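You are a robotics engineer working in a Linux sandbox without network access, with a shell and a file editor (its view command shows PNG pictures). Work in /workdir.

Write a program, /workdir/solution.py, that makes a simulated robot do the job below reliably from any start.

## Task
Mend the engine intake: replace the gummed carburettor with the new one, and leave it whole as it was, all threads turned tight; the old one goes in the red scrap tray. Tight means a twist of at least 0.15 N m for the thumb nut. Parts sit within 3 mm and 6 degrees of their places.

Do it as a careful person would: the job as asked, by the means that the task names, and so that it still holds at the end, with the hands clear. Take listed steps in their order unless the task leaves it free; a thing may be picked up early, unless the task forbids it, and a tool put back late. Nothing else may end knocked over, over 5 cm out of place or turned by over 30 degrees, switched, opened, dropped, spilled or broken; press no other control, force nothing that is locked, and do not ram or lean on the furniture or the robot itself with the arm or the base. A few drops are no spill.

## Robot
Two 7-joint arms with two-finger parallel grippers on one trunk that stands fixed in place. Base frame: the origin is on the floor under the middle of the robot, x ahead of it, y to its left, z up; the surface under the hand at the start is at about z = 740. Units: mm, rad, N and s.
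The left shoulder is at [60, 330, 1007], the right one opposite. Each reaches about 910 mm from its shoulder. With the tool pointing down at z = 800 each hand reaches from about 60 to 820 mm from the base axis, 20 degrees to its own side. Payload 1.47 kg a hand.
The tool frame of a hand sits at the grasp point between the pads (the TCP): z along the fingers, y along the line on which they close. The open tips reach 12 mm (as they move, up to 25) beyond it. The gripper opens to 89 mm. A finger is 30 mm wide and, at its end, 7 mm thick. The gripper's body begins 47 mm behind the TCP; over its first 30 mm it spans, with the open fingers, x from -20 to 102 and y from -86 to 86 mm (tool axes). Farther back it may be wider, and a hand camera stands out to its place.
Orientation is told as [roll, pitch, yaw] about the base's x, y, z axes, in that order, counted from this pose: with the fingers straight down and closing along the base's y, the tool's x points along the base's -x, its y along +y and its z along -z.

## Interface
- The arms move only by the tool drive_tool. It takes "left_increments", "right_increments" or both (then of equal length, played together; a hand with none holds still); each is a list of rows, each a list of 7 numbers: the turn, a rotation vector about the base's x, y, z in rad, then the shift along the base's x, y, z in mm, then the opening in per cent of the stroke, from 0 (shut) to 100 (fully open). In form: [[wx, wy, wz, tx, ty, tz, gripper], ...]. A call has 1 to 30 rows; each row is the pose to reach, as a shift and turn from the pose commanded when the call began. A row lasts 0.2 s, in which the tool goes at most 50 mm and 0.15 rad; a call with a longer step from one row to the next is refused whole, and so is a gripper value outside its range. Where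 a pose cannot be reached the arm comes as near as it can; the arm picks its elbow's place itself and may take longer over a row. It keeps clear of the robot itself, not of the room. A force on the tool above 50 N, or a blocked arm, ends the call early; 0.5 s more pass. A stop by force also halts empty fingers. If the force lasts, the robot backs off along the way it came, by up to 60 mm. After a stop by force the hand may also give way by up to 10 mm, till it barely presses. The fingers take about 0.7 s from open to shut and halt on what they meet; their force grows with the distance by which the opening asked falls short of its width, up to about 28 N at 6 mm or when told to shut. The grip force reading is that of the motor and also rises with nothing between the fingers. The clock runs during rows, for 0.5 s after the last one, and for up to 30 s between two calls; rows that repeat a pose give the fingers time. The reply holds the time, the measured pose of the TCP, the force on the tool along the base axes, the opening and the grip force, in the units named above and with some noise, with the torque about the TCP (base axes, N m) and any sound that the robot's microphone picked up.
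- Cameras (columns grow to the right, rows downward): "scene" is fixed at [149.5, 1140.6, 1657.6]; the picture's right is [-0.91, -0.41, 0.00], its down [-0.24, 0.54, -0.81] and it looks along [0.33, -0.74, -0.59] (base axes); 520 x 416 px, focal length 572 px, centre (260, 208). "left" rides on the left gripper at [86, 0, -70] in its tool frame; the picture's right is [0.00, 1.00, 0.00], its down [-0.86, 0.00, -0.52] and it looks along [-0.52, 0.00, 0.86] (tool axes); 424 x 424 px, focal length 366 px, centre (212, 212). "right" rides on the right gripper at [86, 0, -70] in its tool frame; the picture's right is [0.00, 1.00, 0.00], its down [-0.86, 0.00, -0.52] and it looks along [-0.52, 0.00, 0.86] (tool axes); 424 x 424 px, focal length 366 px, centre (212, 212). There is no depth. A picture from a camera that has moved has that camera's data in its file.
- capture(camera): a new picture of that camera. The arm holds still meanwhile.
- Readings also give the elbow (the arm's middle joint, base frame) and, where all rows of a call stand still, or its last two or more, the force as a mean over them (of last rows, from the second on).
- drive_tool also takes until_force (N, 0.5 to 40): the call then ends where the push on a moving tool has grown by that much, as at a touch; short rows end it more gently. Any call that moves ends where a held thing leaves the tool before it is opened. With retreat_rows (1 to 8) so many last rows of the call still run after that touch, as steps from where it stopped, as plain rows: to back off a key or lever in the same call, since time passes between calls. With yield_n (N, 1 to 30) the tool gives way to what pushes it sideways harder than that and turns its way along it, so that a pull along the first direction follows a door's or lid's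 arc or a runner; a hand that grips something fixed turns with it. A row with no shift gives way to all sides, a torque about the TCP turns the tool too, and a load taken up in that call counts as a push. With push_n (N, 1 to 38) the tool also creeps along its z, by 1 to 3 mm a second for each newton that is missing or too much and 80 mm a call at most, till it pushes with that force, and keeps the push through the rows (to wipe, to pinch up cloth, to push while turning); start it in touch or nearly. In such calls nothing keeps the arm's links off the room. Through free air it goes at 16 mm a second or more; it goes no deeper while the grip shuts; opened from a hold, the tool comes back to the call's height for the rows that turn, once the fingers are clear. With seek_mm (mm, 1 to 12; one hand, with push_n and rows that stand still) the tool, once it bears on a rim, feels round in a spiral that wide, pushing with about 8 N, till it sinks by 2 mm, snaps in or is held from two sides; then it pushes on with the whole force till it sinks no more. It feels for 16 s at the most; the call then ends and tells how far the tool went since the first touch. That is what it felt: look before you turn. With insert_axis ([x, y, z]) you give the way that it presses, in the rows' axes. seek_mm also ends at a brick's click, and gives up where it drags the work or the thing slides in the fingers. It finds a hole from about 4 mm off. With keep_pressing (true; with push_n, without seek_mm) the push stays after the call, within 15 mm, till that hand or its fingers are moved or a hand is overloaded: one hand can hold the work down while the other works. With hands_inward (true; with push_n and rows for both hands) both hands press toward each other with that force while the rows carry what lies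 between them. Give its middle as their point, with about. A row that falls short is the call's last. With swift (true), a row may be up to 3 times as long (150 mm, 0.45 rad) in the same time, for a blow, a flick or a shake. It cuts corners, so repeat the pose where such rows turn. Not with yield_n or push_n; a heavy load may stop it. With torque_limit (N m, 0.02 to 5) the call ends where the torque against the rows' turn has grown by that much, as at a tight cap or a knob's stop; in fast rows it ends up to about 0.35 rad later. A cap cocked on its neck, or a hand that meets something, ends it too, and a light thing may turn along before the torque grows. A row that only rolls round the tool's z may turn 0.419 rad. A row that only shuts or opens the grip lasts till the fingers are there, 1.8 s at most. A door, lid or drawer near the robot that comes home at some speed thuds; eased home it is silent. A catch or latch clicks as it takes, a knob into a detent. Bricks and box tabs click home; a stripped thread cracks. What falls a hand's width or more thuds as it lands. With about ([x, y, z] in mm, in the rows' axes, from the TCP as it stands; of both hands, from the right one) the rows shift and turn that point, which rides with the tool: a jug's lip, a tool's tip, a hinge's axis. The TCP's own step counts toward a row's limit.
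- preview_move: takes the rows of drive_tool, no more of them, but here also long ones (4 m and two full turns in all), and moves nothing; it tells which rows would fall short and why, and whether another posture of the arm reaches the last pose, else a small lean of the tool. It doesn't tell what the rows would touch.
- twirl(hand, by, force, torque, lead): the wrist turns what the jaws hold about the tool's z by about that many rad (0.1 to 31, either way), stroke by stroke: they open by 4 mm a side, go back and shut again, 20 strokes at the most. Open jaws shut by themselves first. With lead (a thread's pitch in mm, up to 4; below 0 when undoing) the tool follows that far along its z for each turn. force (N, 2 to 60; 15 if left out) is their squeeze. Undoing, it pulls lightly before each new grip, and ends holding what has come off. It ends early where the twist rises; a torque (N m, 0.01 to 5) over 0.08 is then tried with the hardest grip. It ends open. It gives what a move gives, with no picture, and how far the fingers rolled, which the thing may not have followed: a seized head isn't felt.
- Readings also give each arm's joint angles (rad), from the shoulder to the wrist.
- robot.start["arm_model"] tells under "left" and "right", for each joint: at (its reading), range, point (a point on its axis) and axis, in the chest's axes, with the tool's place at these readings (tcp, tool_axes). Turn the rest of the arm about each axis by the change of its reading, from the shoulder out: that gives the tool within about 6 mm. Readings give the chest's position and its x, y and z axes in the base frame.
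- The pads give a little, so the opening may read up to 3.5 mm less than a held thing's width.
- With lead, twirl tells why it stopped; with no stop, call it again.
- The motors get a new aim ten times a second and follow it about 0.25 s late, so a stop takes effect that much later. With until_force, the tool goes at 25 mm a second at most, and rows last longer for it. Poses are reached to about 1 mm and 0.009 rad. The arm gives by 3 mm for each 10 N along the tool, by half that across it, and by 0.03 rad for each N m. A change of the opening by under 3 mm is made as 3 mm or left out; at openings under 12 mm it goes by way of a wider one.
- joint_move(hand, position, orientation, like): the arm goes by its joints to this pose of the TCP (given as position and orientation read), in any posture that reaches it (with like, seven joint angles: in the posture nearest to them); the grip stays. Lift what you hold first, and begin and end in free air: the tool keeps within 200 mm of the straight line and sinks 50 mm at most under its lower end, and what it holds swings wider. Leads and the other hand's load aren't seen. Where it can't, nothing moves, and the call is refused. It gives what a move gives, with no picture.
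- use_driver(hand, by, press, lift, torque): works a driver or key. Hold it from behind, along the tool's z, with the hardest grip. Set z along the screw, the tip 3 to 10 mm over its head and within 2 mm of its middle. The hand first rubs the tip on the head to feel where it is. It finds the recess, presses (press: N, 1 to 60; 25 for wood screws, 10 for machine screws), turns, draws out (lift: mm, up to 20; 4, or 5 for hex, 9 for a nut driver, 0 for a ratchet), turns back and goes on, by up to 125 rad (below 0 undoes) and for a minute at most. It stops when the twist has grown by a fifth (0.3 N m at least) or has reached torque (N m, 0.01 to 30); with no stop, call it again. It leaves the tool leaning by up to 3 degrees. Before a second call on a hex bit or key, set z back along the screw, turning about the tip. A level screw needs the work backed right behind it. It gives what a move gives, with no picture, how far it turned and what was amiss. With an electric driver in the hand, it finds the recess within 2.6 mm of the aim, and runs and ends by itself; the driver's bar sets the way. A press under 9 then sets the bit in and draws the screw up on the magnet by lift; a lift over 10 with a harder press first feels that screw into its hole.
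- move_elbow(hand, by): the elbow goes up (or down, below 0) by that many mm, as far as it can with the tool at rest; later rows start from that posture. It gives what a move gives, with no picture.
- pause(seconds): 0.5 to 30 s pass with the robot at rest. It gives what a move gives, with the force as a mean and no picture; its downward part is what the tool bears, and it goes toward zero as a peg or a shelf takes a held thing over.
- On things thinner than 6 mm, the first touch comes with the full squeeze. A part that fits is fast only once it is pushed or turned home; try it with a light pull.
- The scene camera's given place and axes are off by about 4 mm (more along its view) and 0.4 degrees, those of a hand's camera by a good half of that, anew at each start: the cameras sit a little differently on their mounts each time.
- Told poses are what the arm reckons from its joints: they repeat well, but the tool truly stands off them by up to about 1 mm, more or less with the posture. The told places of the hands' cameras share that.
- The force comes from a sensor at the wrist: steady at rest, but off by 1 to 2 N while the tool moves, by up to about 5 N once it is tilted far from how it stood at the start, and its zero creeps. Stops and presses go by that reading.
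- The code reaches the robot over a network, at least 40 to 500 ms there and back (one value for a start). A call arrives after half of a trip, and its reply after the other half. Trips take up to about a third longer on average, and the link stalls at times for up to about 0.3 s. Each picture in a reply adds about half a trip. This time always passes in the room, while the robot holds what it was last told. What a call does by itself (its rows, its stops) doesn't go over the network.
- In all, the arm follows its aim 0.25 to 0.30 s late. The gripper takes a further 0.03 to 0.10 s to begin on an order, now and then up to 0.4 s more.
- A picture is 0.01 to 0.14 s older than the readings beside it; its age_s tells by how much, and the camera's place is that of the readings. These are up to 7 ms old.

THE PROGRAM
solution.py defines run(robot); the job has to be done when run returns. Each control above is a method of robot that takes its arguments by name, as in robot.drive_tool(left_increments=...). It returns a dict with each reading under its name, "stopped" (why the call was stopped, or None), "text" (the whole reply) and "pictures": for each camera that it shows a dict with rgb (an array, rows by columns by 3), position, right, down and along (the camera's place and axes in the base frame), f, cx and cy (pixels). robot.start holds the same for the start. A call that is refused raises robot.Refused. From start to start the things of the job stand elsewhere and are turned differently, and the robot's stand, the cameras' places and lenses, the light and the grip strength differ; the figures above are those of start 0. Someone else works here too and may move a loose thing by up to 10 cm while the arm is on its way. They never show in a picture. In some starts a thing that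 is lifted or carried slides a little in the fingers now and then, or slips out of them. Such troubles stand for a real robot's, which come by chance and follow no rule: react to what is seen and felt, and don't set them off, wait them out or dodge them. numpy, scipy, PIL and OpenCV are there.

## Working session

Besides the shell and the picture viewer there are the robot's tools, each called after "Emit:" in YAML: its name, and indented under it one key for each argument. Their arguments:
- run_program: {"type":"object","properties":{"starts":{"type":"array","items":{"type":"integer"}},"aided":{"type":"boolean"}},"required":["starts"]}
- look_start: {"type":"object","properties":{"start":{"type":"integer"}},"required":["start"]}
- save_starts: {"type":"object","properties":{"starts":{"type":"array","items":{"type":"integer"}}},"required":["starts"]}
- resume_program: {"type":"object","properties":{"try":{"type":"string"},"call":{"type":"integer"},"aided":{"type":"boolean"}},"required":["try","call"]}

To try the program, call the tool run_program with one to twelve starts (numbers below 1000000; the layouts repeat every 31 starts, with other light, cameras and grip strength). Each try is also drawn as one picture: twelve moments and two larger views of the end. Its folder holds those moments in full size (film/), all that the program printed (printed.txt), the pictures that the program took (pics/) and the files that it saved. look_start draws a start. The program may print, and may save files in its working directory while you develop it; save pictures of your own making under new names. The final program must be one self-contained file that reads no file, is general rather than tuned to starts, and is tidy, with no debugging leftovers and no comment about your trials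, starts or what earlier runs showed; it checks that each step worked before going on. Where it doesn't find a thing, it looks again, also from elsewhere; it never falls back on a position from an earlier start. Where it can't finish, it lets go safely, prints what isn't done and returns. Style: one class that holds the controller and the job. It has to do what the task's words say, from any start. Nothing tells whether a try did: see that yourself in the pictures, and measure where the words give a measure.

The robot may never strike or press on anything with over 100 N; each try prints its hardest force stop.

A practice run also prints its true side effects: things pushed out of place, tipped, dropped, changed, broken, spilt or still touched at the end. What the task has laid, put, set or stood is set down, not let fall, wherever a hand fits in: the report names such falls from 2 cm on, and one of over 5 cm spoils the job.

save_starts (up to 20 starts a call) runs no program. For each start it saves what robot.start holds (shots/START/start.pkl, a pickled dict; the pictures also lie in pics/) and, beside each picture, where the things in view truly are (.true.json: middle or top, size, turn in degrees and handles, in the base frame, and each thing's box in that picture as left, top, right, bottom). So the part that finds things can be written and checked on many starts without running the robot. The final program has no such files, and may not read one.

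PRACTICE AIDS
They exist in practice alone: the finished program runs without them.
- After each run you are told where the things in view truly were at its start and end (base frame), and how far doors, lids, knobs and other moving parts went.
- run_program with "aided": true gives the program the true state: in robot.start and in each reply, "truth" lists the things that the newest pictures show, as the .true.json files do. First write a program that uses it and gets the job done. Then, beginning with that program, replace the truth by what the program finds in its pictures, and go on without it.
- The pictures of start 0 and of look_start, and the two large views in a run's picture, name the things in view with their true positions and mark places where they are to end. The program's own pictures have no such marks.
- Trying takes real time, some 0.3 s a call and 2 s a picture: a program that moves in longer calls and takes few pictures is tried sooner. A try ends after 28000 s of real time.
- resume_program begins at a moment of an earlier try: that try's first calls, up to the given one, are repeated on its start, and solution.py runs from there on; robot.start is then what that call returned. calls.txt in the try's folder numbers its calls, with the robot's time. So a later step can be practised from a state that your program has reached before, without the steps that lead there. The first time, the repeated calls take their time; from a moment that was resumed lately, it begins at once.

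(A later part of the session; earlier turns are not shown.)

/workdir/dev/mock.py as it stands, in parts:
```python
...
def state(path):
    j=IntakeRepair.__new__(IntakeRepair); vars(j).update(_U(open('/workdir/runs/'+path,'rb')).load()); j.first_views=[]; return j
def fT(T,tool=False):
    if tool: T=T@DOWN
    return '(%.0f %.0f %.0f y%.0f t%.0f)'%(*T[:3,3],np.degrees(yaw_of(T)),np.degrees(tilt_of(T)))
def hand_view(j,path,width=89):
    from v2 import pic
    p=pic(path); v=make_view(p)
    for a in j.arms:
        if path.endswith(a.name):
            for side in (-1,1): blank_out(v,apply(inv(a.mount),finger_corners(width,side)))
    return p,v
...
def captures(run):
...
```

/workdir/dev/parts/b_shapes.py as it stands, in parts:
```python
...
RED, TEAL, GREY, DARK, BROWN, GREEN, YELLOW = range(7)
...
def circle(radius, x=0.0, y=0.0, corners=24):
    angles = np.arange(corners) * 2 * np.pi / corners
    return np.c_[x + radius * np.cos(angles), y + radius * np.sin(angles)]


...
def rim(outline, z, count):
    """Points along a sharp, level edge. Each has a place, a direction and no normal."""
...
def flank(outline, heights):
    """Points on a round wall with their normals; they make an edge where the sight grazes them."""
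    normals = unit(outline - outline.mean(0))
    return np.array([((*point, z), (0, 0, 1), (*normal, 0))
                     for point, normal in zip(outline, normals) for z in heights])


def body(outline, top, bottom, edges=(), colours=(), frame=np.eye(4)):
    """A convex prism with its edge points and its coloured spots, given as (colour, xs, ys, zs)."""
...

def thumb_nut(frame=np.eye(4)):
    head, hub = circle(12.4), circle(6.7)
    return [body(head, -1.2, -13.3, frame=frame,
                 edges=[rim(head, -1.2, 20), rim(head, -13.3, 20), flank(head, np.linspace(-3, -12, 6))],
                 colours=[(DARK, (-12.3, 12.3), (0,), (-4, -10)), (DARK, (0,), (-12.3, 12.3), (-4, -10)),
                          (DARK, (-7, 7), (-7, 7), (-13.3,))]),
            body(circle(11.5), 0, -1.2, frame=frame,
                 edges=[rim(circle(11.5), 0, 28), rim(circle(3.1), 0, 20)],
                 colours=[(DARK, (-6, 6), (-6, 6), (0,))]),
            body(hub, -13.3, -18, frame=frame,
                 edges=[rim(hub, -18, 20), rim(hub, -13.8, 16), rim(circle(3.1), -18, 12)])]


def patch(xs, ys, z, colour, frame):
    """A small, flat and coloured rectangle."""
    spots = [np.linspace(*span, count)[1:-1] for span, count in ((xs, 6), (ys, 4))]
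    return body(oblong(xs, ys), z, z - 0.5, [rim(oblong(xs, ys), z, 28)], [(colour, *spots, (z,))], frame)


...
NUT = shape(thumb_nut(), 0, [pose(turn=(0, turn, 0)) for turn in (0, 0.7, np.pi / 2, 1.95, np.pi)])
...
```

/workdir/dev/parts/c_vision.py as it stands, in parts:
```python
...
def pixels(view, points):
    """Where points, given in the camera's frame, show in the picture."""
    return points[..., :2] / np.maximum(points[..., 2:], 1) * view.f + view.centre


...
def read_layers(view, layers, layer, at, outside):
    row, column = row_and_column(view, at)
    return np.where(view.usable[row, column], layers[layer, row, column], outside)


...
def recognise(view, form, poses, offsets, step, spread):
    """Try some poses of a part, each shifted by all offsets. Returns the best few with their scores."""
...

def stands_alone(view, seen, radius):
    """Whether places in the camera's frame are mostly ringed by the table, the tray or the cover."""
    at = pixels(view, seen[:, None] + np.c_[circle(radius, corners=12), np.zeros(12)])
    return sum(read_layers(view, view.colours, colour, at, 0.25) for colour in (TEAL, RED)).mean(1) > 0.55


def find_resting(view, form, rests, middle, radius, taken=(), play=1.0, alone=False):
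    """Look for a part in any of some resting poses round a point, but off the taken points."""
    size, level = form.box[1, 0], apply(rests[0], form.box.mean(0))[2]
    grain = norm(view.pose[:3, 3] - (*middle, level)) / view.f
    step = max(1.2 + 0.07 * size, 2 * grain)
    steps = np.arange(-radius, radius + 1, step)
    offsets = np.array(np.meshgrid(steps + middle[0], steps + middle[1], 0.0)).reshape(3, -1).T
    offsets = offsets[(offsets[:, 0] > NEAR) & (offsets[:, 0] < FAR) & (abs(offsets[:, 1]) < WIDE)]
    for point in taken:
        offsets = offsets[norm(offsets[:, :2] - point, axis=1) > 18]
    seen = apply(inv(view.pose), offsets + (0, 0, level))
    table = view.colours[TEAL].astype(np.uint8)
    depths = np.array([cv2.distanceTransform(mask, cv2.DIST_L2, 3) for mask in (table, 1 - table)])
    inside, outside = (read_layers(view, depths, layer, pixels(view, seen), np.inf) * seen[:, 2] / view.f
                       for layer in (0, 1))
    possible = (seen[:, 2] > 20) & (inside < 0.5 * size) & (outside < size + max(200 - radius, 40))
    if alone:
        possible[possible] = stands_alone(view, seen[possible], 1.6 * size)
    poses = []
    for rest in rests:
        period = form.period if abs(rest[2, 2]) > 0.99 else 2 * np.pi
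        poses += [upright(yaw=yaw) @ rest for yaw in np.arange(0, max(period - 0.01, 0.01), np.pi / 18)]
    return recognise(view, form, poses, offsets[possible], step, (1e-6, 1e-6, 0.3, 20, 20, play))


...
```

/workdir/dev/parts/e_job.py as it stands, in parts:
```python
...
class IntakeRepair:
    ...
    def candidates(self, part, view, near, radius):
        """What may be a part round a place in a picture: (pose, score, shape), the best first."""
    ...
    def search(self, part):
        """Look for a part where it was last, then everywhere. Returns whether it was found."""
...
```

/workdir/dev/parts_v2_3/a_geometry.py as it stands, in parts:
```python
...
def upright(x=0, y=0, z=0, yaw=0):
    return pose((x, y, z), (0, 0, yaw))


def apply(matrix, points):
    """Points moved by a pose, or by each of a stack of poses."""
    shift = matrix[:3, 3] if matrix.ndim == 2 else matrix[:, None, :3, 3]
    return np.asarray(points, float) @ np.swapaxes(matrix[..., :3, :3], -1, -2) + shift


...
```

```bash
cd /workdir/dev; cat mock.py; echo ----; cat t22.py; echo ----; cat t29.py; echo ----; cat t21.py; echo ---; cat brief.sh; ls ../runs | tail -20
```

```text
import sys; sys.path.insert(0,'/workdir/dev')
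import pickle,glob,time,vlib
exec(''.join(open(f).read() for f in sorted(glob.glob('/workdir/dev/parts/*.py'))))
np.set_printoptions(precision=2,suppress=True)
def job_at(s):
    S=pickle.load(open(f'/workdir/shots/{s}/start.pkl','rb')); j=IntakeRepair(SimpleNamespace(start=S)); t=vlib.start_truth(s)
    j.note_engine(vlib.tpose(t['air cleaner cover'],910)); j.main=min(j.arms,key=lambda a:norm(j.engine[:3,3]-a.shoulder))
    j.new.pose=vlib.tpose(t['new carburettor'])@pose((0,9,25)); j.tray.pose=vlib.tpose(t['red scrap tray'],775); j.new.lost=j.tray.lost=False
    j.new.seat=j.old.seat; j.map_table(make_view(S['pictures']['scene']))
    return j
def tray_places(j): return [j.tray.pose @ upright(x, 0, 19, yaw) @ upright(y=9) for x in (0, -20, 20) for yaw in np.arange(8) * np.pi / 4]
def rest_no(form,T): return int(np.argmax([r[2,:3]@T[2,:3] for r in form.rests]))
def play(j,p,goals):
    o=''
    for k in range(7):
        try: a,g,goal=j.plan(p,goals)
        except RuntimeError: p.lost=False; return o+' FAIL'
        T0,T1=p.pose@g['pose'],goal@g['pose']; sg=lambda T:np.degrees(tilt_of(T@DOWN))*np.sign(T[2,0]+1e-3)
        o+=' [%s w%.0f e%.1f %.0f>%.0f r%d'%(a.name[0],g['width'],g['effort'],sg(T0),sg(T1),rest_no(p.form,goal))
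        p.pose=goal; p.mounted=False
        if not goals or any(goal is x for x in goals): return o+(' %d,%d]'%tuple(goal[:2,3]) if not goals else ']')
        o+=' %d,%d]'%tuple(goal[:2,3])
    return o+' LOOP'
import pickle as _pk
_FORMS={k:v for k,v in list(globals().items()) if isinstance(v,SimpleNamespace)}
_FORMS.update({'STACKS%d'%i:f for i,f in enumerate(STACKS)})
class _U(_pk.Unpickler):
    def persistent_load(s,k): return _FORMS[k]
def state(path):
    j=IntakeRepair.__new__(IntakeRepair); vars(j).update(_U(open('/workdir/runs/'+path,'rb')).load()); j.first_views=[]; return j
def fT(T,tool=False):
    if tool: T=T@DOWN
    return '(%.0f %.0f %.0f y%.0f t%.0f)'%(*T[:3,3],np.degrees(yaw_of(T)),np.degrees(tilt_of(T)))
def hand_view(j,path,width=89):
    from v2 import pic
    p=pic(path); v=make_view(p)
    for a in j.arms:
        if path.endswith(a.name):
            for side in (-1,1): blank_out(v,apply(inv(a.mount),finger_corners(width,side)))
    return p,v
import re
def captures(run):
    "list of (path, call number, width, following log lines) of a run's captures"
    pics=[f[:-4] for f in sorted(glob.glob('/workdir/runs/'+run+'/pics/*.png'),key=lambda f:int(f.split('/')[-1].split('_')[0])) if not f.split('/')[-1].startswith('000')]
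    out=[]; w=89
    for l in open('/workdir/runs/'+run+'/log.txt'):
        if m:=re.search(r' w (\S+) q',l): w=float(m[1])
        if m:=re.search(r'#(\d+) +capture (\w+) (\d+)',l): out.append((pics[int(m[3])-1],int(m[1]),w,[]))
        elif out: out[-1][3].append(l)
    return out
----
from mock import *
from v2 import pic,sheet,draw
j=state('025_start20/state_437.pkl'); ims=[]; j.nuts[0].lost=True; nut=j.nuts[1]
for path,n,w,L in captures('030_start20'):
    if n in (454,459,469,475):
        p,v=hand_view(j,path,w); nut.pose=upright(397,99,740,np.radians(-128))@NUT.rests[1]
        T,s,_=j.candidates(nut,v,nut.pose,25)[0]; print(n,w,fT(T),s,fT(v.pose))
        im=draw(p,v,NUT,T,2,'%d %.2f'%(n,s)); ims.append(im[:848,:848])
sheet(ims,2,'/workdir/view/a.png')
----
from mock import *
j=state('025_start20/state_437.pkl'); j.nuts[0].lost=True; nut=j.nuts[1]; nut.pose=upright(397,99,740,np.radians(-128))@NUT.rests[1]; k=0
for path,n,w,L in captures('030_start20'):
    near=None
    if any('> sight' in l for l in L) and n<700:
        m=re.search(r'> sight .* view \((\S+) (\S+) (\S+) .*\) (\d+)',''.join(L)); p,v=hand_view(j,path,w)
        c=j.candidates(nut,v,upright(*map(float,m.groups()[:3])),int(m[4]))
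        if c: print(n,fT(c[0][0]),'%.2f'%c[0][1],end=' | ')
----
from mock import *
# nut search on the pictures of 025_start20 after the slip
j=state('025_start20/state_437.pkl'); nut=j.nuts[0]; true=np.array([337,32]); seenp=[]
for f,n,w,L in captures('025_start20'):
    if n<440 or n>900: continue
    p,v=hand_view(j,f,w); eye,along=v.pose[:3,3],v.pose[:3,2]
    if any(agree(v.pose,p,15,0.1) for p in seenp): continue
    seenp.append(v.pose)
    at=pixels(v,apply(inv(v.pose),np.r_[true,749]))
    if (len(seenp)%2)!=int(sys.argv[1]): continue
    d=(j.table-eye[2])/along[2]; t0=time.time()
    c=j.candidates(nut,v,pose(eye+along*d),min(0.8*d,750))
    print(f[-9:],'IN ' if in_picture(v,at) else 'out','z%.0f'%eye[2],*[('*' if norm(T[:2,3]-true)<15 else '')+fT(T)+'%.2f'%s for T,s,_ in c[:3] if s>0.33],'%.1fs'%(time.time()-t0),flush=True)
    if eye[2]<1200:
        c=[x for x in j.candidates(nut,v,raised(j.engine,18),60) if x[1]>0.3]
        print('      top',*[fT(T)+'%.2f'%s for T,s,_ in c[:3]]) if c else 0
---
#!/bin/bash
grep -v '^ *[0-9.]* #[0-9]* *\. ' /workdir/runs/$1/log.txt | grep -v 'regrip\|threaded\|> sight\|> lift\|> let_go\|> carry\|> feel_down\|capture\|> plan\|> take\|< take\|fetch\|< look_for\|< spot\|> settle\|> review\|> spot\|> check_grip\|> grasp' | sed 's/thumb nut/nut/;s/carburettor/carb/' | cut -c1-${2:-170}
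022_start3
022_start8
023_start3
024_start11
024_start13
024_start34
024_start7
025_start15
025_start16
025_start20
025_start21
025_start23
025_start24
025_start25
025_start65
026_start3
027_start20
028_start20
029_start20
030_start20
```

```bash
cd /workdir; grep -v '^ *[0-9.]* #[0-9]* *\. ' runs/030_start20/log.txt | cut -c1-220 | head -150
```

```text
   0.0 #437 > take second thumb nut
   0.0 #437  tip cost 3.976480739929525
 779.6 #442  capture right 1
 779.6 #442  > sight second thumb nut view (388.3 -10.2 758.1 y-89.8 t0.0) 25
 779.6 #442   ~ cand second thumb nut (388.2 -9.9 759.5 y0.7 t0.0)0.82/0 (388.2 -9.9 759.5 y0.7 t0.0)0.82/0 (388.2 -9.9 759.5 y0.7 t0.0)0.82/0 (388.3 -9.9 759.4 y17.1 t0.0)0.82/0 0.5s
 779.6 #442  < sight True (388.2 -9.9 758.1 y-89.8 t0.0) 
 779.6 #442  > grasp right second thumb nut (388.2 -3.9 768.1 y-89.8 t160.0)
 785.4 #446   > lift right
 787.0 #447 < take [right,(400.0 100.0 758.3 y-127.5 t40.1)]
 787.0 #447 > set_down right (400.0 100.0 758.3 y-127.5 t40.1)
 787.0 #447  > carry right (398.6 98.2 790.7 y-127.7 t159.9)
 790.1 #448  > feel_down right (398.6 98.2 770.7 y-127.7 t159.9) 3
 793.4 #450  < feel_down -0.14
 793.4 #450  > let_go right
 796.6 #454  capture right 2
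 796.6 #454  > sight second thumb nut view (399.7 99.9 758.2 y-127.3 t39.9) 25
 796.6 #454   ~ cand second thumb nut (396.7 99.2 756.8 y-132.1 t40.1)0.70/0 (396.8 99.3 757.1 y-133.2 t40.1)0.69/0 (397.7 106.7 755.4 y120.8 t40.1)0.42/0 (404.6 108.7 752.6 y52.6 t111.7)0.36/0 0.6s
 796.6 #454  < sight True (396.7 99.2 758.3 y-128.4 t40.1) 
 796.6 #454 > take second thumb nut
 796.6 #454  tip cost 6.333865659441104
 806.3 #459  capture right 3
 806.3 #459  > sight second thumb nut view (396.7 99.2 758.3 y-128.4 t40.1) 25
 806.3 #459   ~ cand second thumb nut (396.1 97.8 757.8 y-132.7 t40.1)0.35/0 (395.5 99.0 758.2 y-132.0 t40.1)0.33/0 (401.8 97.7 757.7 y-36.1 t40.1)0.29/0 (402.8 104.2 758.5 y27.7 t40.1)0.23/0 0.5s
 806.3 #459  < sight False (396.7 99.2 758.3 y-128.4 t40.1) 
 806.3 #459  > search second thumb nut
 817.0 #465   capture left 4
 817.0 #465   > spot second thumb nut [view]
 817.0 #465    ~ cand second thumb nut (396.2 99.8 757.9 y-130.3 t40.1)0.61/0 (396.4 100.1 758.1 y-132.7 t40.1)0.60/0 (518.4 160.4 739.7 y-90.0 t180.0)0.52/0 (391.5 104.6 752.5 y161.8 t90.0)0.48/0 2.6s
 817.0 #465    > look_for second thumb nut (396.2 99.8 757.9 y-130.3 t40.1)
 825.1 #469     capture left 5
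 825.1 #469     > sight second thumb nut view (396.2 99.8 757.9 y-130.3 t40.1) 45
 825.1 #469      ~ cand second thumb nut (398.5 101.6 758.1 y-129.8 t40.1)0.83/0 (398.5 101.6 758.1 y-130.0 t40.1)0.83/0 (398.5 101.6 758.2 y-129.4 t40.1)0.82/0 (404.8 102.1 758.5 y-46.6 t40.1)0.47/0 0.3s
 825.1 #469     < sight True (398.5 101.6 758.3 y-127.9 t40.1) 
 825.1 #469    < look_for True
 825.1 #469   < spot True
 825.1 #469  < search True
 825.1 #469  tip cost 6.31369373236897
 836.4 #475  capture right 6
 836.4 #475  > sight second thumb nut view (398.5 101.6 758.3 y-127.9 t40.1) 25
 836.4 #475   ~ cand second thumb nut (395.9 98.9 758.4 y-131.5 t40.1)0.38/0 (396.7 99.2 759.2 y-132.8 t40.1)0.38/0 (395.9 98.9 758.4 y-131.4 t40.1)0.37/0 (390.4 103.1 758.2 y-131.1 t40.1)0.27/0 0.3s
 836.4 #475  < sight False (398.5 101.6 758.3 y-127.9 t40.1) 
 836.4 #475  > search second thumb nut
 845.3 #481   capture left 7
 845.3 #481   > spot second thumb nut [view]
 845.3 #481    ~ cand second thumb nut (398.6 101.8 758.3 y-128.3 t40.1)0.82/0 (398.9 101.6 758.4 y-122.1 t40.1)0.78/0 (399.0 101.6 758.4 y-121.1 t40.1)0.71/0 (405.3 102.6 758.6 y-35.6 t40.1)0.58/0 1.3s
 845.3 #481   < spot False
 845.3 #481   > look_at_scene
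 848.9 #483    capture scene 8
 848.9 #483   < look_at_scene view
 848.9 #483   > spot second thumb nut [view]
 848.9 #483    ~ cand second thumb nut (891.7 757.3 758.4 y56.0 t40.1)0.42/0 (894.0 758.1 758.2 y-1.2 t0.0)0.40/0 (893.0 759.8 758.5 y73.7 t40.1)0.39/0 (625.8 760.8 758.5 y85.1 t40.1)0.32/0 1.2s
 848.9 #483    > look_for second thumb nut (891.7 757.3 758.4 y56.0 t40.1)
 856.0 #487     capture left 9
 856.0 #487     > sight second thumb nut view (891.7 757.3 758.4 y56.0 t40.1) 45
 856.0 #487      ~ cand second thumb nut (879.1 775.2 757.8 y-8.4 t0.0)0.24/0 (870.0 780.4 740.0 y0.0 t180.0)0.21/0 (864.4 780.3 740.0 y-21.6 t180.0)0.21/0 (856.0 780.4 739.7 y-26.6 t180.0)0.21/0 0.2s
 856.0 #487     < sight False (398.5 101.6 758.3 y-127.9 t40.1) 
 856.0 #487    < look_for False
 856.0 #487   < spot False
 862.5 #492   capture left 10
 862.5 #492   > spot second thumb nut [view]
 862.5 #492    ~ cand second thumb nut (397.9 102.0 758.0 y-131.1 t40.1)0.77/0 (398.3 101.8 758.0 y-123.2 t40.1)0.71/0 (403.9 102.0 758.7 y-50.8 t40.1)0.54/0 (400.1 108.3 740.5 y0.0 t180.0)0.51/0 1.6s
 862.5 #492   < spot False
 871.9 #497   capture right 11
 871.9 #497   > spot second thumb nut [view]
 871.9 #497    ~ cand second thumb nut (397.2 99.1 757.9 y-133.3 t40.1)0.78/0 (573.6 -4.9 751.3 y-82.7 t111.7)0.45/0 (400.9 101.8 758.5 y24.8 t0.0)0.42/0 (393.1 96.0 752.6 y-137.5 t90.0)0.36/0 1.3s
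 871.9 #497    > look_for second thumb nut (573.6 -4.9 751.3 y-82.7 t111.7)
 880.6 #502     capture left 12
 880.6 #502     > sight second thumb nut view (573.6 -4.9 751.3 y-82.7 t111.7) 45
 880.6 #502      ~ cand second thumb nut (618.4 -9.4 758.0 y-101.5 t40.1)0.36/0 (618.7 -11.0 751.0 y-90.4 t111.7)0.33/0 (619.0 -6.1 757.6 y-121.8 t40.1)0.32/0 (620.5 -9.2 758.1 y-57.4 t40.1)0.29/0 0.4s
 880.6 #502     < sight False (398.5 101.6 758.3 y-127.9 t40.1) 
 880.6 #502    < look_for False
 880.6 #502    > look_for second thumb nut (523.9 1.8 752.2 y3.6 t90.0)
 887.7 #507     capture left 13
 887.7 #507     > sight second thumb nut view (523.9 1.8 752.2 y3.6 t90.0) 45
 887.7 #507      ~ cand second thumb nut (557.7 17.8 764.0 y10.6 t0.0)0.35/0 (549.6 15.1 763.8 y-27.0 t0.0)0.32/0 (506.9 5.2 757.1 y-180.0 t111.7)0.31/0 (512.7 -5.7 764.3 y-126.8 t40.1)0.30/0 0.4s
 887.7 #507     < sight False (398.5 101.6 758.3 y-127.9 t40.1) 
 887.7 #507    < look_for False
 887.7 #507   < spot False
 894.3 #512   capture left 14
 894.3 #512   > spot second thumb nut [view]
 894.3 #512    ~ cand second thumb nut (398.6 102.8 761.6 y-133.1 t40.1)0.69/0 (398.5 102.5 761.3 y-131.3 t40.1)0.69/0 (519.2 163.1 743.3 y90.0 t180.0)0.54/0 (403.3 107.7 762.0 y-2.7 t0.0)0.47/0 1.3s
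 894.3 #512    > look_for second thumb nut (519.2 163.1 743.3 y90.0 t180.0)
 902.9 #516     capture left 15
 902.9 #516     > sight second thumb nut view (519.2 163.1 743.3 y90.0 t180.0) 45
 902.9 #516      ~ cand second thumb nut (523.3 173.9 757.3 y88.7 t111.7)0.29/0 (520.2 164.0 758.2 y-6.0 t90.0)0.28/0 (555.8 134.3 746.5 y-90.0 t180.0)0.25/0 (554.1 173.8 757.1 y88.2 t111.7)0.25/0 0.4s
 902.9 #516     < sight False (398.5 101.6 758.3 y-127.9 t40.1) 
 909.8 #521     capture left 16
 909.8 #521     > sight second thumb nut view (519.2 163.1 743.3 y90.0 t180.0) 45
 909.8 #521      ~ cand second thumb nut (521.3 162.5 745.2 y26.6 t180.0)0.43/0 (525.0 165.6 764.4 y68.4 t40.1)0.37/0 (520.3 162.1 746.0 y45.0 t180.0)0.37/0 (538.3 174.2 758.5 y94.3 t90.0)0.33/0 0.3s
 909.8 #521     < sight False (398.5 101.6 758.3 y-127.9 t40.1) 
 909.8 #521    < look_for False
 909.8 #521   < spot False
 917.3 #526   capture left 17
 917.3 #526   > spot second thumb nut [view]
 917.3 #526    ~ cand second thumb nut (521.5 159.6 739.6 y0.0 t180.0)0.47/0 (697.6 -31.9 740.1 y0.0 t180.0)0.45/0 (521.5 159.7 739.6 y0.0 t180.0)0.45/0 (693.0 -29.5 758.2 y-7.5 t0.0)0.43/0 0.8s
 917.3 #526    > look_for second thumb nut (697.6 -31.9 740.1 y0.0 t180.0)
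 928.7 #531     capture right 18
 928.7 #531     > sight second thumb nut view (697.6 -31.9 740.1 y0.0 t180.0) 45
 928.7 #531      ~ cand second thumb nut (705.5 0.8 739.9 y-90.0 t180.0)0.41/0 (685.3 -30.5 739.9 y-90.0 t180.0)0.37/0 (703.0 -3.0 758.1 y-8.0 t0.0)0.36/0 (692.6 -0.2 758.8 y-0.2 t0.0)0.34/0 0.2s
 928.7 #531     < sight False (398.5 101.6 758.3 y-127.9 t40.1) 
 937.2 #536     capture right 19
 937.2 #536     > sight second thumb nut view (697.6 -31.9 740.1 y0.0 t180.0) 45
 937.2 #536      ~ cand second thumb nut (698.0 -21.2 740.2 y-14.0 t180.0)0.27/0 (715.3 -58.8 758.6 y0.8 t0.0)0.24/0 (688.8 -22.0 751.3 y-16.2 t111.7)0.24/0 (712.1 -76.3 758.4 y-6.4 t0.0)0.24/0 0.3s
 937.2 #536     < sight False (398.5 101.6 758.3 y-127.9 t40.1) 
 937.2 #536    < look_for False
 937.2 #536    > look_for second thumb nut (995.4 54.0 758.0 y-2.8 t0.0)
 952.7 #542     capture left 20
 952.7 #542     > sight second thumb nut view (995.4 54.0 758.0 y-2.8 t0.0) 45
 952.7 #542      ~ cand second thumb nut 0.0s
 952.7 #542     < sight False (398.5 101.6 758.3 y-127.9 t40.1) 
 952.7 #542    < look_for False
 952.7 #542   < spot False
 965.7 #548   capture right 21
 965.7 #548   > spot second thumb nut [view]
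 965.7 #548    ~ cand second thumb nut (783.8 -219.0 758.3 y-3.6 t0.0)0.51/0 (990.7 -138.2 758.1 y-10.0 t0.0)0.50/0 (620.4 -3.0 739.5 y90.0 t180.0)0.41/0 (785.2 -231.7 758.3 y-7.9 t0.0)0.37/0 0.6s
 965.7 #548    > look_for second thumb nut (783.8 -219.0 758.3 y-3.6 t0.0)
 972.7 #552     capture right 22
 972.7 #552     > sight second thumb nut view (783.8 -219.0 758.3 y-3.6 t0.0) 45
 972.7 #552      ~ cand second thumb nut (761.1 -201.5 740.5 y90.0 t180.0)0.39/0 (766.3 -199.3 757.2 y17.7 t0.0)0.36/0 (756.0 -198.5 757.7 y-1.1 t0.0)0.34/0 (822.3 -223.1 757.5 y-13.6 t0.0)0.33/0 0.4s
 972.7 #552     < sight False (398.5 101.6 758.3 y-127.9 t40.1) 
 984.6 #557     capture right 23
 984.6 #557     > sight second thumb nut view (783.8 -219.0 758.3 y-3.6 t0.0) 45
 984.6 #557      ~ cand second thumb nut (768.9 -259.3 757.2 y-9.4 t0.0)0.34/0 (777.4 -256.7 758.0 y-8.8 t0.0)0.33/0 (799.7 -251.5 758.2 y-5.3 t0.0)0.31/0 (771.8 -256.9 741.1 y-143.1 t180.0)0.31/0 0.2s
 984.6 #557     < sight False (398.5 101.6 758.3 y-127.9 t40.1) 
 984.6 #557    < look_for False
 984.6 #557    > look_for second thumb nut (990.7 -138.2 758.1 y-10.0 t0.0)
 996.3 #562     capture right 24
 996.3 #562     > sight second thumb nut view (990.7 -138.2 758.1 y-10.0 t0.0) 45
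 996.3 #562      ~ cand second thumb nut (987.0 -186.7 758.3 y-10.6 t0.0)0.09/0 (981.8 -185.1 758.1 y-2.7 t0.0)0.09/0 (966.8 -183.9 758.3 y-1.8 t0.0)0.08/0 (972.5 -183.3 758.2 y12.1 t0.0)0.07/0 0.1s
 996.3 #562     < sight False (398.5 101.6 758.3 y-127.9 t40.1) 
1009.4 #567     capture right 25
1009.4 #567     > sight second thumb nut view (990.7 -138.2 758.1 y-10.0 t0.0) 45
1009.4 #567      ~ cand second thumb nut (947.5 -90.5 758.1 y-5.9 t0.0)0.09/0 (990.9 -101.4 758.3 y-0.2 t0.0)0.07/0 (977.4 -109.3 758.2 y-10.8 t0.0)0.07/0 (945.9 -114.6 740.1 y-66.0 t180.0)0.06/0 0.1s
1009.4 #567     < sight False (398.5 101.6 758.3 y-127.9 t40.1) 
1009.4 #567    < look_for False
1009.4 #567   < spot False
1020.8 #573   capture left 26
1020.8 #573   > spot second thumb nut [view]
1020.8 #573    ~ cand second thumb nut (903.8 750.5 751.4 y-66.1 t111.7)0.22/0 (897.3 749.7 751.5 y-64.4 t111.7)0.20/0 (455.8 384.6 740.1 y45.0 t180.0)0.18/0 (880.5 749.5 751.4 y-63.2 t111.7)0.17/0 0.3s
1020.8 #573   < spot False
1027.2 #578   capture right 27
1027.2 #578   > spot second thumb nut [view]
1027.2 #578    ~ cand second thumb nut (241.7 -611.8 758.5 y0.8 t0.0)0.36/0 (242.5 -611.1 758.5 y-6.5 t0.0)0.34/0 (234.3 -621.2 757.9 y13.9 t0.0)0.33/0 (289.9 -601.6 758.3 y-4.1 t0.0)0.32/0 1.0s
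1027.2 #578    > look_for second thumb nut (241.7 -611.8 758.5 y0.8 t0.0)
1033.7 #582     capture right 28
1033.7 #582     > sight second thumb nut view (241.7 -611.8 758.5 y0.8 t0.0) 45
1033.7 #582      ~ cand second thumb nut (263.4 -623.9 740.6 y14.0 t180.0)0.27/0 (253.4 -605.8 758.8 y-5.7 t0.0)0.26/0 (260.3 -606.5 758.3 y21.4 t0.0)0.25/0 (258.8 -591.5 751.2 y91.0 t111.7)0.22/0 0.2s
1033.7 #582     < sight False (398.5 101.6 758.3 y-127.9 t40.1) 
1033.7 #582    < look_for False
1033.7 #582   < spot False
```

```bash
cd /workdir/dev; for t in t19 t20 t23 t25 t26 t28; do echo "--- $t"; cat $t.py | cut -c1-220; done; ls ../runs/025_start15 | head -30
```

```text
--- t19
from v2 import *
E=upright(571.1,80.9,910.1,np.radians(89.8))
for f in sorted(glob.glob('runs/025_start20/pics/*.png')):
    n=int(f.split('/')[-1][:3])
    if n<465 or 'scene' in f: continue
    v=make_view(pic(f[:-4])); at=pixels(v,apply(inv(v.pose),E[:3,3]))
    if not((at>60)&(at<330)).all(): continue
    T,s=refine(v,CLEANER,E,(0.2,0.2,0.2,10,10,10),8)
    print(n,'%.0f %.0f %.0f t%.0f %.2f'%(*T[:3,3],np.degrees(tilt_of(T)),s),end=' | ')
--- t20
from v2 import *
ims=[]
for i,f in enumerate(sorted(glob.glob('runs/026_start3/pics/*scene.png'))[1:]):
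    p=pic(f[:-4]); v=make_view(p); T=np.load('runs/026_start3/tool%d.npy'%(i+1)); sc=4
    im=cv2.resize(p['rgb'][:,:,::-1],None,fx=sc,fy=sc,interpolation=cv2.INTER_CUBIC)
    px=lambda q:tuple(((pixels(v,apply(inv(v.pose)@T,q))+0.5)*sc).astype(int).tolist())
    ax=(lambda a,z:(a,0,z)) if i<2 else (lambda a,z:(0,a,z))
    for a in (-80,-60,-40,-20,0,40,80): cv2.line(im,px(ax(a,0)),px(ax(a,-200)),(0,255,255),1); cv2.putText(im,str(a),px(ax(a,15)),0,0.4,(0,255,255),1)
    for z in (0,-50,-100,-150,-200): cv2.line(im,px(ax(-80,z)),px(ax(80,z)),(0,255,255),1)
    c=px((0,0,-90)); ims.append(im[max(c[1]-300,0):c[1]+300,c[0]-260:c[0]+260])
sheet(ims,3)
--- t23
from mock import *
import collections
from scipy.linalg import eigh
F={'thumb nut':NUT,'new carb':NEW_CARBURETTOR,'gummed':OLD_CARBURETTOR,'tray':TRAY,'air cleaner':CLEANER}
res=collections.defaultdict(list); j=job_at(0)
for run in sorted(glob.glob('/workdir/runs/02[45]_*')):
    run=run.split('/')[-1]
    for path,n,w,L in captures(run):
        if 'start20' in run and n>437: continue
        for l in L:
            if '> sight' in l: name=next((n for n in F if n in l),None)
            if m:=re.search(r'~ cand .*?\((\S+) (\S+) (\S+) y(\S+) t(\S+)\)([\d.]+)/',l): c=m
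            if '< sight True' in l and name and float(c[5])<1:
                p,v=hand_view(j,path,w); form=F[name]
                T,s=best_of(find_resting(v,form,[upright(z=float(c[3]))],np.array([float(c[1]),float(c[2])]),15))
                _,_,ac,ww=nearest_edges(v,form,inv(v.pose)@T,1)
                lo=eigh((ac.T*ww)@ac,ac.T@ac)[0][0]
                res[name].append((float(c[6]),s,s*lo/ww.mean()))
                if res[name][-1][2]<0.5: print(run,path[-9:],name,np.round(res[name][-1],2))
for n,r in res.items():
    r=np.array(r); print(n,len(r),*[np.percentile(r[:,k],[0,5,50]) for k in range(3)])
--- t25
from mock import *
j=job_at(int(sys.argv[1])); j.surveyed=True; print('main',j.main.name,fT(j.engine))
for p in (j.new,j.tray): j.bare|=(norm(CELLS-p.pose[:2,3],axis=2)<100)&(CELLS[...,0]>230)
p=j.new; ob=j.obstacles(but=p); print(len(p.grips),[np.degrees(tilt_of(r)).round() for r in p.form.rests])
print([tuple(s[0][:2,3].round().tolist()) for s in j.free_spots(p)])
for k,stops in zip(range(1),j.free_spots(p)):
    print('spot',stops[0][:2,3])
    for r in range(7):
        cs=np.array([j.costs(s,p.grips,ob) for s in stops[12*r:12*r+12]])
        T=np.array(stops[12*r:12*r+12])[:,None]@p.grips['pose']
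        til=(np.degrees(tilt_of(T@DOWN))*np.sign(T[...,2,0]+1e-4)/10).round()*10
        for a in (0,1):
            m=cs[:,a]; print('  rest',r,a,{int(t):round(float(m[til==t].min()),1) for t in sorted(set(til[m<np.inf]))})
--- t26
from mock import *
j=job_at(0); R=[]; cs=(0,0.2,0.35,0.5,0.7,1.0)
for run in sorted(glob.glob('/workdir/runs/02[1-7]_*')):
    for l in open(run+'/log.txt'):
        m=re.search(r' \. (drive|joint) (\w) \d+ .*?\[(.*?)\] \[(.*?)\] F .* q (\S+) (\S+)',l)
        if not m: continue
        try: p=np.array(eval(m[3])); o=np.array(eval(m[4]))
        except Exception: continue
        a=j.arms[m[2]=='r']; T=pose(p,Rotation.from_euler('xyz',o).as_rotvec())@DOWN
        lean=tilt_of(T@DOWN)
        if lean<0.12: continue
        f=T[:3,2]; hub=p-HAND*f-a.shoulder; ah=unit(hub*(1,1,0)); e=[]
        for c in cs:
            d=ah-(0,0,c); sp=unit(d-dot(d,f)*f); e.append(wrap(a.side*np.arctan2(sp@T[:3,1],sp@T[:3,0])-float(m[6])))
        R.append((np.degrees(np.arcsin(f@ah)),np.cross(ah,f)[2]*a.side,float(m[5]),m[1]=='joint',wrap(roll_of(a,T)-float(m[6])),*e))
R=np.array(R); R=R[(abs(R[:,1])<0.45)&(abs(R[:,2])<1)]; _,i=np.unique(np.c_[(R[:,0]/8).round(),(R[:,1]/0.12).round(),R[:,3]],axis=0,return_index=True)
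print(cs); print(np.abs(R[i,4:]).mean(0),np.abs(R[i,4:]).max(0))
--- t28
from mock import *
j=state('025_start20/state_437.pkl'); nut=j.nuts[1]; nut.grips=grip_table(nut_grips())
for tilt in (0.7,np.pi/2,2.7):
    turn=pose(turn=(0,tilt,0)); rest=raised(turn,-apply(turn,NUT.corners)[:,2].min())
    ob=j.obstacles(but=nut); first=j.costs(nut.pose,nut.grips,ob)
    stops=[upright(400,100,j.table,y)@rest for y in np.arange(48)*np.pi/24]
    tot=first+np.array([j.costs(s,nut.grips,ob) for s in stops]); p,a,g=np.unravel_index(tot.argmin(),tot.shape); print(tot.min(),a,fT(nut.pose@nut.grips[g]['pose'],1),fT(stops[p]@nut.grips[g]['pose'],1)); nut.pose=stops
calls.txt
film
film.png
log.txt
pics
printed.txt
solution.py
state_0.pkl
state_156.pkl
state_179.pkl
state_232.pkl
state_24.pkl
state_270.pkl
state_294.pkl
state_35.pkl
state_368.pkl
state_435.pkl
```

```bash
cd /workdir/dev; time python3 t29.py; echo; python3 t22.py
```

```text
442 (388 -8 759 y0 t0) 0.82 | 454 (397 101 757 y-131 t40) 0.69 | 459 (396 100 758 y-132 t40) 0.40 | 469 (399 102 759 y-130 t40) 0.84 | 475 (398 101 759 y-133 t40) 0.62 | 487 (880 776 758 y-11 t0) 0.24 | 502 (619 -11 751 y-90 t112) 0.40 | 507 (509 4 757 y-180 t112) 0.42 | 516 (521 172 758 y89 t112) 0.47 | 521 (538 173 758 y91 t90) 0.43 | 531 (707 -1 739 y153 t180) 0.40 | 536 (700 -21 741 y-3 t180) 0.26 | 552 (766 -199 757 y-5 t0) 0.36 | 557 (745 -241 750 y-173 t112) 0.37 | 562 (986 -186 758 y-13 t0) 0.10 | 567 (970 -116 740 y176 t180) 0.07 | 582 (258 -590 751 y91 t112) 0.37 | 591 (899 -297 740 y137 t180) 0.40 | 602 (738 -5 741 y180 t180) 0.38 | 607 (741 -26 759 y-6 t0) 0.38 | 621 (620 0 759 y174 t90) 0.44 | 626 (630 158 752 y0 t112) 0.53 | 639 (399 102 759 y-130 t40) 0.81 | 645 (396 100 758 y-132 t40) 0.48 | 657 (886 786 758 y92 t40) 0.34 | 662 (409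 359 762 y-65 t40) 0.11 | 677 (508 4 757 y-180 t112) 0.44 | 686 (521 172 757 y89 t112) 0.49 | 691 (523 173 758 y91 t90) 0.44 | 
454 44.8 (397 101 757 y-132 t40) 0.6834911036016708 (433 143 936 y-37 t169)
459 44.8 (396 100 758 y-132 t40) 0.39598899182646163 (468 190 857 y-34 t129)
469 88.9 (399 102 759 y-130 t40) 0.8352222924937627 (416 -10 943 y-173 t149)
475 44.8 (398 101 759 y-133 t40) 0.6149278054463199 (469 193 856 y-36 t129)
real	0m23.391s
user	0m23.282s
sys	0m0.167s
```

View /workdir/view/a.png

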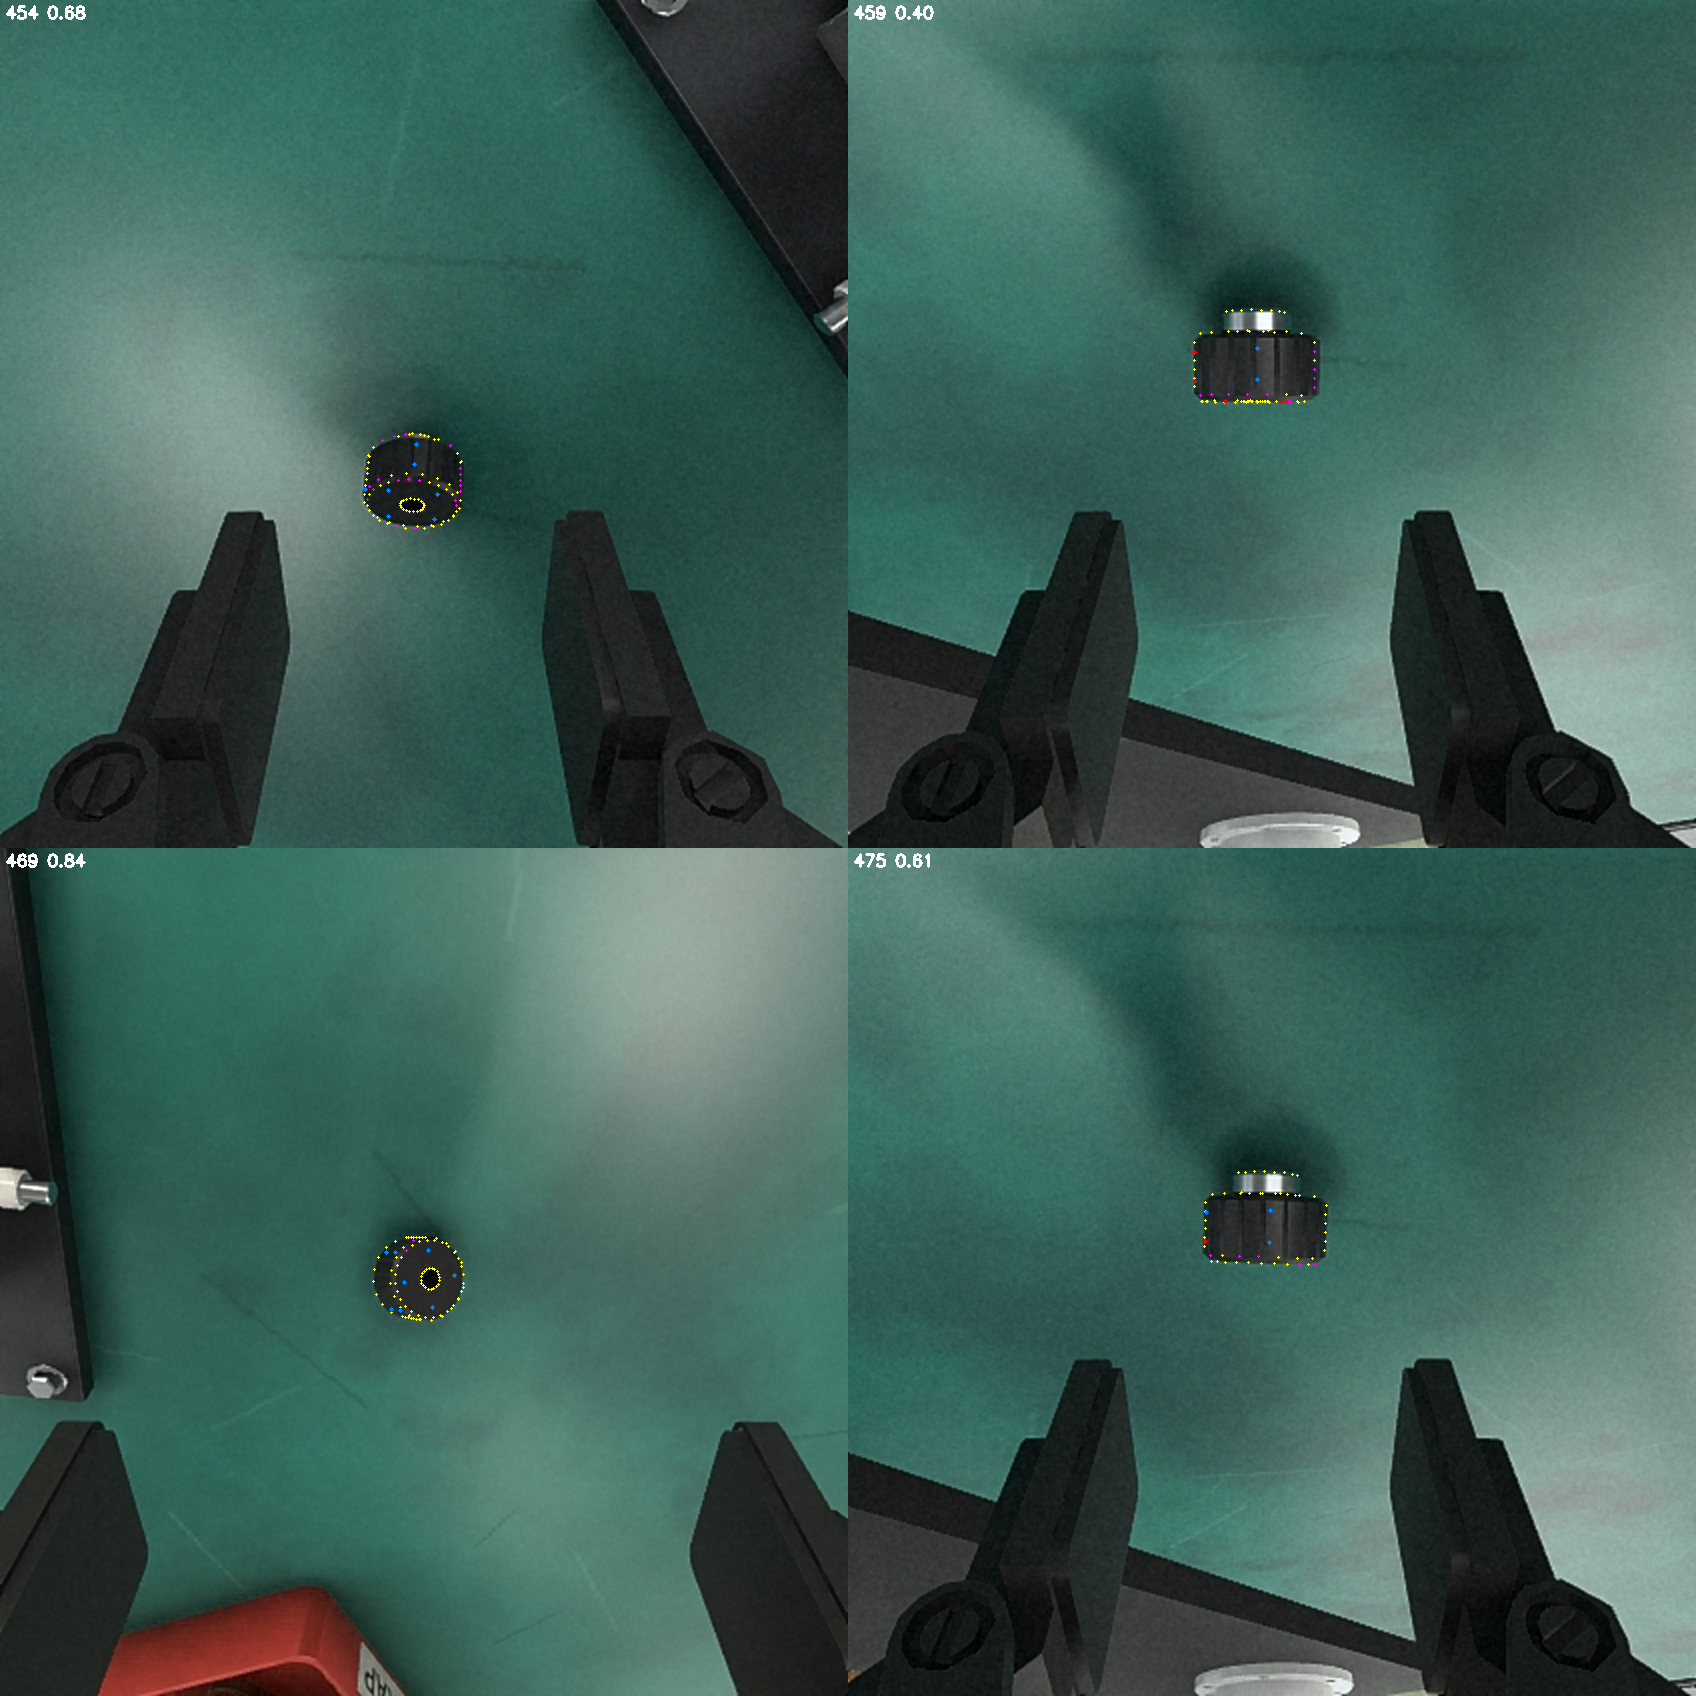

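```bash
cd /workdir/dev; cp -r parts parts_v2_4; python3 - <<'E'
import re
p='parts/b_shapes.py'; s=open(p).read()
old=s[s.index('def thumb_nut'):s.index('def patch')]
new='''def thumb_nut(frame=np.eye(4)):
    head, hub = circle(12.4), circle(6.7)
    return [body(head, -1.2, -13.3, frame=frame,
                 edges=[rim(head, -1.2, 20), rim(head, -13.3, 20),
                        flank(circle(12.6), np.linspace(-3, -12, 6))],
                 colours=[(DARK, (-11.6, 11.6), (0,), (-4, -10)), (DARK, (0,), (-11.6, 11.6), (-4, -10)),
                          (DARK, (-7, 7), (-7, 7), (-12.8,))]),
            body(circle(11.5), 0, -1.2, frame=frame,
                 edges=[rim(circle(11.5), 0, 28), rim(circle(3.1), 0, 20)],
                 colours=[(DARK, (-6, 6), (-6, 6), (-0.5,))]),
            body(hub, -13.3, -18, frame=frame,
                 edges=[rim(hub, -18, 20), rim(hub, -13.8, 16), rim(circle(3.1), -18, 12)])]


'''
s=s.replace(old,new); open(p,'w').write(s)
p='parts/c_vision.py'; s=open(p).read()
s=s.replace('''def stands_alone(view, seen, radius):
    """Whether places in the camera's frame are mostly ringed by the table, the tray or the cover."""
    at = pixels(view, seen[:, None] + np.c_[circle(radius, corners=12), np.zeros(12)])
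    return sum(read_layers(view, view.colours, colour, at, 0.25) for colour in (TEAL, RED)).mean(1) > 0.55
''','''def stands_alone(view, points, radius):
    """Whether places are mostly ringed by the table, the tray or the cover."""
    seen = apply(inv(view.pose), points)
    at = pixels(view, seen[..., None, :] + np.c_[circle(radius, corners=12), np.zeros(12)])
    return sum(read_layers(view, view.colours, colour, at, 0.25) for colour in (TEAL, RED)).mean(-1) > 0.55
''')
s=s.replace('''        possible[possible] = stands_alone(view, seen[possible], 1.6 * size)
''','''        possible[possible] = stands_alone(view, offsets[possible] + (0, 0, level), 1.6 * size)
''')
s=s.replace('''    return recognise(view, form, poses, offsets[possible], step, (1e-6, 1e-6, 0.3, 20, 20, play))
''','''    found = recognise(view, form, poses, offsets[possible], step, (1e-6, 1e-6, 0.3, 20, 20, play))
    return [(place, score) for place, score in found
            if not alone or stands_alone(view, apply(place, form.box.mean(0)), 1.6 * size)]
''')
open(p,'w').write(s)
E
python3 t29.py; echo; cat > t30.py <<'E'
from mock import *
j=state('025_start20/state_437.pkl'); j.nuts[0].lost=True; nut=j.nuts[1]; nut.pose=upright(397,99,740,np.radians(-128))@NUT.rests[1]; k=0
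for path,n,w,L in captures('030_start20'):
    if any('> sight' in l for l in L) and n<700:
        m=re.search(r'> sight .* view \((\S+) (\S+) (\S+) .*\) (\d+)',''.join(L)); p,v=hand_view(j,path,w)
        c=j.candidates(nut,v,upright(*map(float,m.groups()[:3])),int(m[4]))
        if c and c[0][1]>0.38:
            seen=apply(inv(v.pose),apply(c[0][0],NUT.box.mean(0)))
            sh=[sum(read_layers(v,v.colours,col,pixels(v,seen+np.c_[circle(r,corners=12),np.zeros(12)]),0.25) for col in (TEAL,RED)).mean() for r in (17,20,24)]
            print(n,fT(c[0][0]),'%.2f'%c[0][1],np.round(sh,2))
E
python3 t30.py
```

```text
442 (388 -9 759 y-1 t0) 0.83 | 454 (397 101 757 y-133 t40) 0.69 | 459 (397 101 759 y-133 t40) 0.80 | 469 (399 102 758 y-130 t40) 0.84 | 475 (397 101 759 y-133 t40) 0.76 | 487 (880 776 758 y-13 t0) 0.23 | 502 (619 -14 751 y-90 t112) 0.51 | 507 (509 4 757 y-180 t112) 0.42 | 516 (519 175 757 y85 t112) 0.47 | 521 (520 161 746 y-90 t180) 0.41 | 531 (688 -27 758 y1 t0) 0.39 | 536 (689 -7 751 y3 t112) 0.29 | 552 (760 -201 740 y-90 t180) 0.38 | 557 (778 -257 758 y-4 t0) 0.34 | 562 (986 -187 758 y-12 t0) 0.11 | 567 (970 -116 740 y175 t180) 0.07 | 582 (253 -604 759 y-10 t0) 0.29 | 591 (885 -332 740 y143 t180) 0.41 | 602 (734 -26 757 y13 t0) 0.39 | 607 (742 -26 759 y-8 t0) 0.42 | 621 (622 -17 756 y-90 t112) 0.50 | 626 (634 161 751 y-0 t112) 0.52 | 639 (399 102 758 y-130 t40) 0.81 | 645 (397 101 759 y-133 t40) 0.74 | 657 (866 780 740 y90 t180) 0.24 | 662 (395 314 757 y56 t90) 0.05 | 677 (505 -0 757 y180 t112) 0.60 | 686 (519 175 757 y82 t112) 0.38 | 691 (520 161 746 y0 t180) 0.38 | 
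442 (388 -9 759 y-1 t0) 0.83 [1. 1. 1.]
454 (397 101 757 y-133 t40) 0.69 [1. 1. 1.]
459 (397 101 759 y-133 t40) 0.80 [1. 1. 1.]
469 (399 102 758 y-130 t40) 0.84 [1. 1. 1.]
475 (397 101 759 y-133 t40) 0.76 [1. 1. 1.]
502 (619 -14 751 y-90 t112) 0.51 [0.58 0.58 0.58]
507 (509 4 757 y-180 t112) 0.42 [0.33 0.58 0.58]
516 (519 175 757 y85 t112) 0.47 [0.58 0.58 0.58]
521 (520 161 746 y-90 t180) 0.41 [0.5  0.67 0.67]
531 (688 -27 758 y1 t0) 0.39 [0.   0.08 0.25]
552 (760 -201 740 y-90 t180) 0.38 [0.25 0.08 0.08]
591 (885 -332 740 y143 t180) 0.41 [0. 0. 0.]
602 (734 -26 757 y13 t0) 0.39 [0.   0.   0.17]
607 (742 -26 759 y-8 t0) 0.42 [0. 0. 0.]
621 (622 -17 756 y-90 t112) 0.50 [0.58 0.58 0.58]
626 (634 161 751 y-0 t112) 0.52 [0.58 0.58 0.58]
639 (399 102 758 y-130 t40) 0.81 [1. 1. 1.]
645 (397 101 759 y-133 t40) 0.74 [1. 1. 1.]
677 (505 -0 757 y180 t112) 0.60 [0.58 0.58 0.67]
```

```bash
cd /workdir/dev; sed -i 's/(TEAL, RED)).mean(-1) > 0.55/(TEAL, RED)).mean(-1) > 0.65/' parts/c_vision.py; (python3 t30.py > /tmp/o1 &  python3 t23.py > /tmp/o2 2>&1; wait); cat /tmp/o1 /tmp/o2
```

```text
442 (388 -9 759 y-1 t0) 0.83 [1. 1. 1.]
454 (397 101 757 y-133 t40) 0.69 [1. 1. 1.]
459 (397 101 759 y-133 t40) 0.80 [1. 1. 1.]
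469 (399 102 758 y-130 t40) 0.84 [1. 1. 1.]
475 (397 101 759 y-133 t40) 0.76 [1. 1. 1.]
502 (525 -14 751 y-84 t112) 0.42 [0.67 0.67 0.67]
521 (520 161 746 y-90 t180) 0.42 [0.5  0.67 0.67]
531 (688 -27 758 y1 t0) 0.39 [0.   0.08 0.25]
552 (760 -201 740 y-90 t180) 0.38 [0.25 0.08 0.08]
591 (885 -332 740 y143 t180) 0.41 [0. 0. 0.]
602 (734 -26 757 y13 t0) 0.39 [0.   0.   0.17]
607 (742 -26 759 y-8 t0) 0.42 [0. 0. 0.]
621 (622 -3 746 y166 t180) 0.39 [0.58 0.58 0.58]
639 (399 102 758 y-130 t40) 0.81 [1. 1. 1.]
645 (397 101 759 y-133 t40) 0.74 [1. 1. 1.]
691 (520 161 746 y0 t180) 0.40 [0.5  0.67 0.67]
024_start7 /045_left tray [0.72 0.62 0.44]
024_start7 /221_left tray [0.73 0.63 0.46]
025_start16 /045_left tray [0.56 0.53 0.48]
025_start21 /042_left tray [0.89 0.64 0.48]
025_start21 /240_left tray [0.67 0.57 0.41]
025_start24 /494_left tray [0.79 0.61 0.48]
new carb 51 [0.54 0.59 0.69] [0.54 0.59 0.68] [0.52 0.58 0.67]
tray 45 [0.47 0.61 0.76] [0.53 0.59 0.74] [0.41 0.47 0.69]
thumb nut 44 [0.59 0.62 0.73] [0.67 0.69 0.79] [0.65 0.67 0.78]
air cleaner 44 [0.72 0.76 0.83] [0.71 0.74 0.8 ] [0.68 0.69 0.76]
gummed 65 [0.53 0.57 0.67] [0.54 0.58 0.66] [0.53 0.53 0.63]
```

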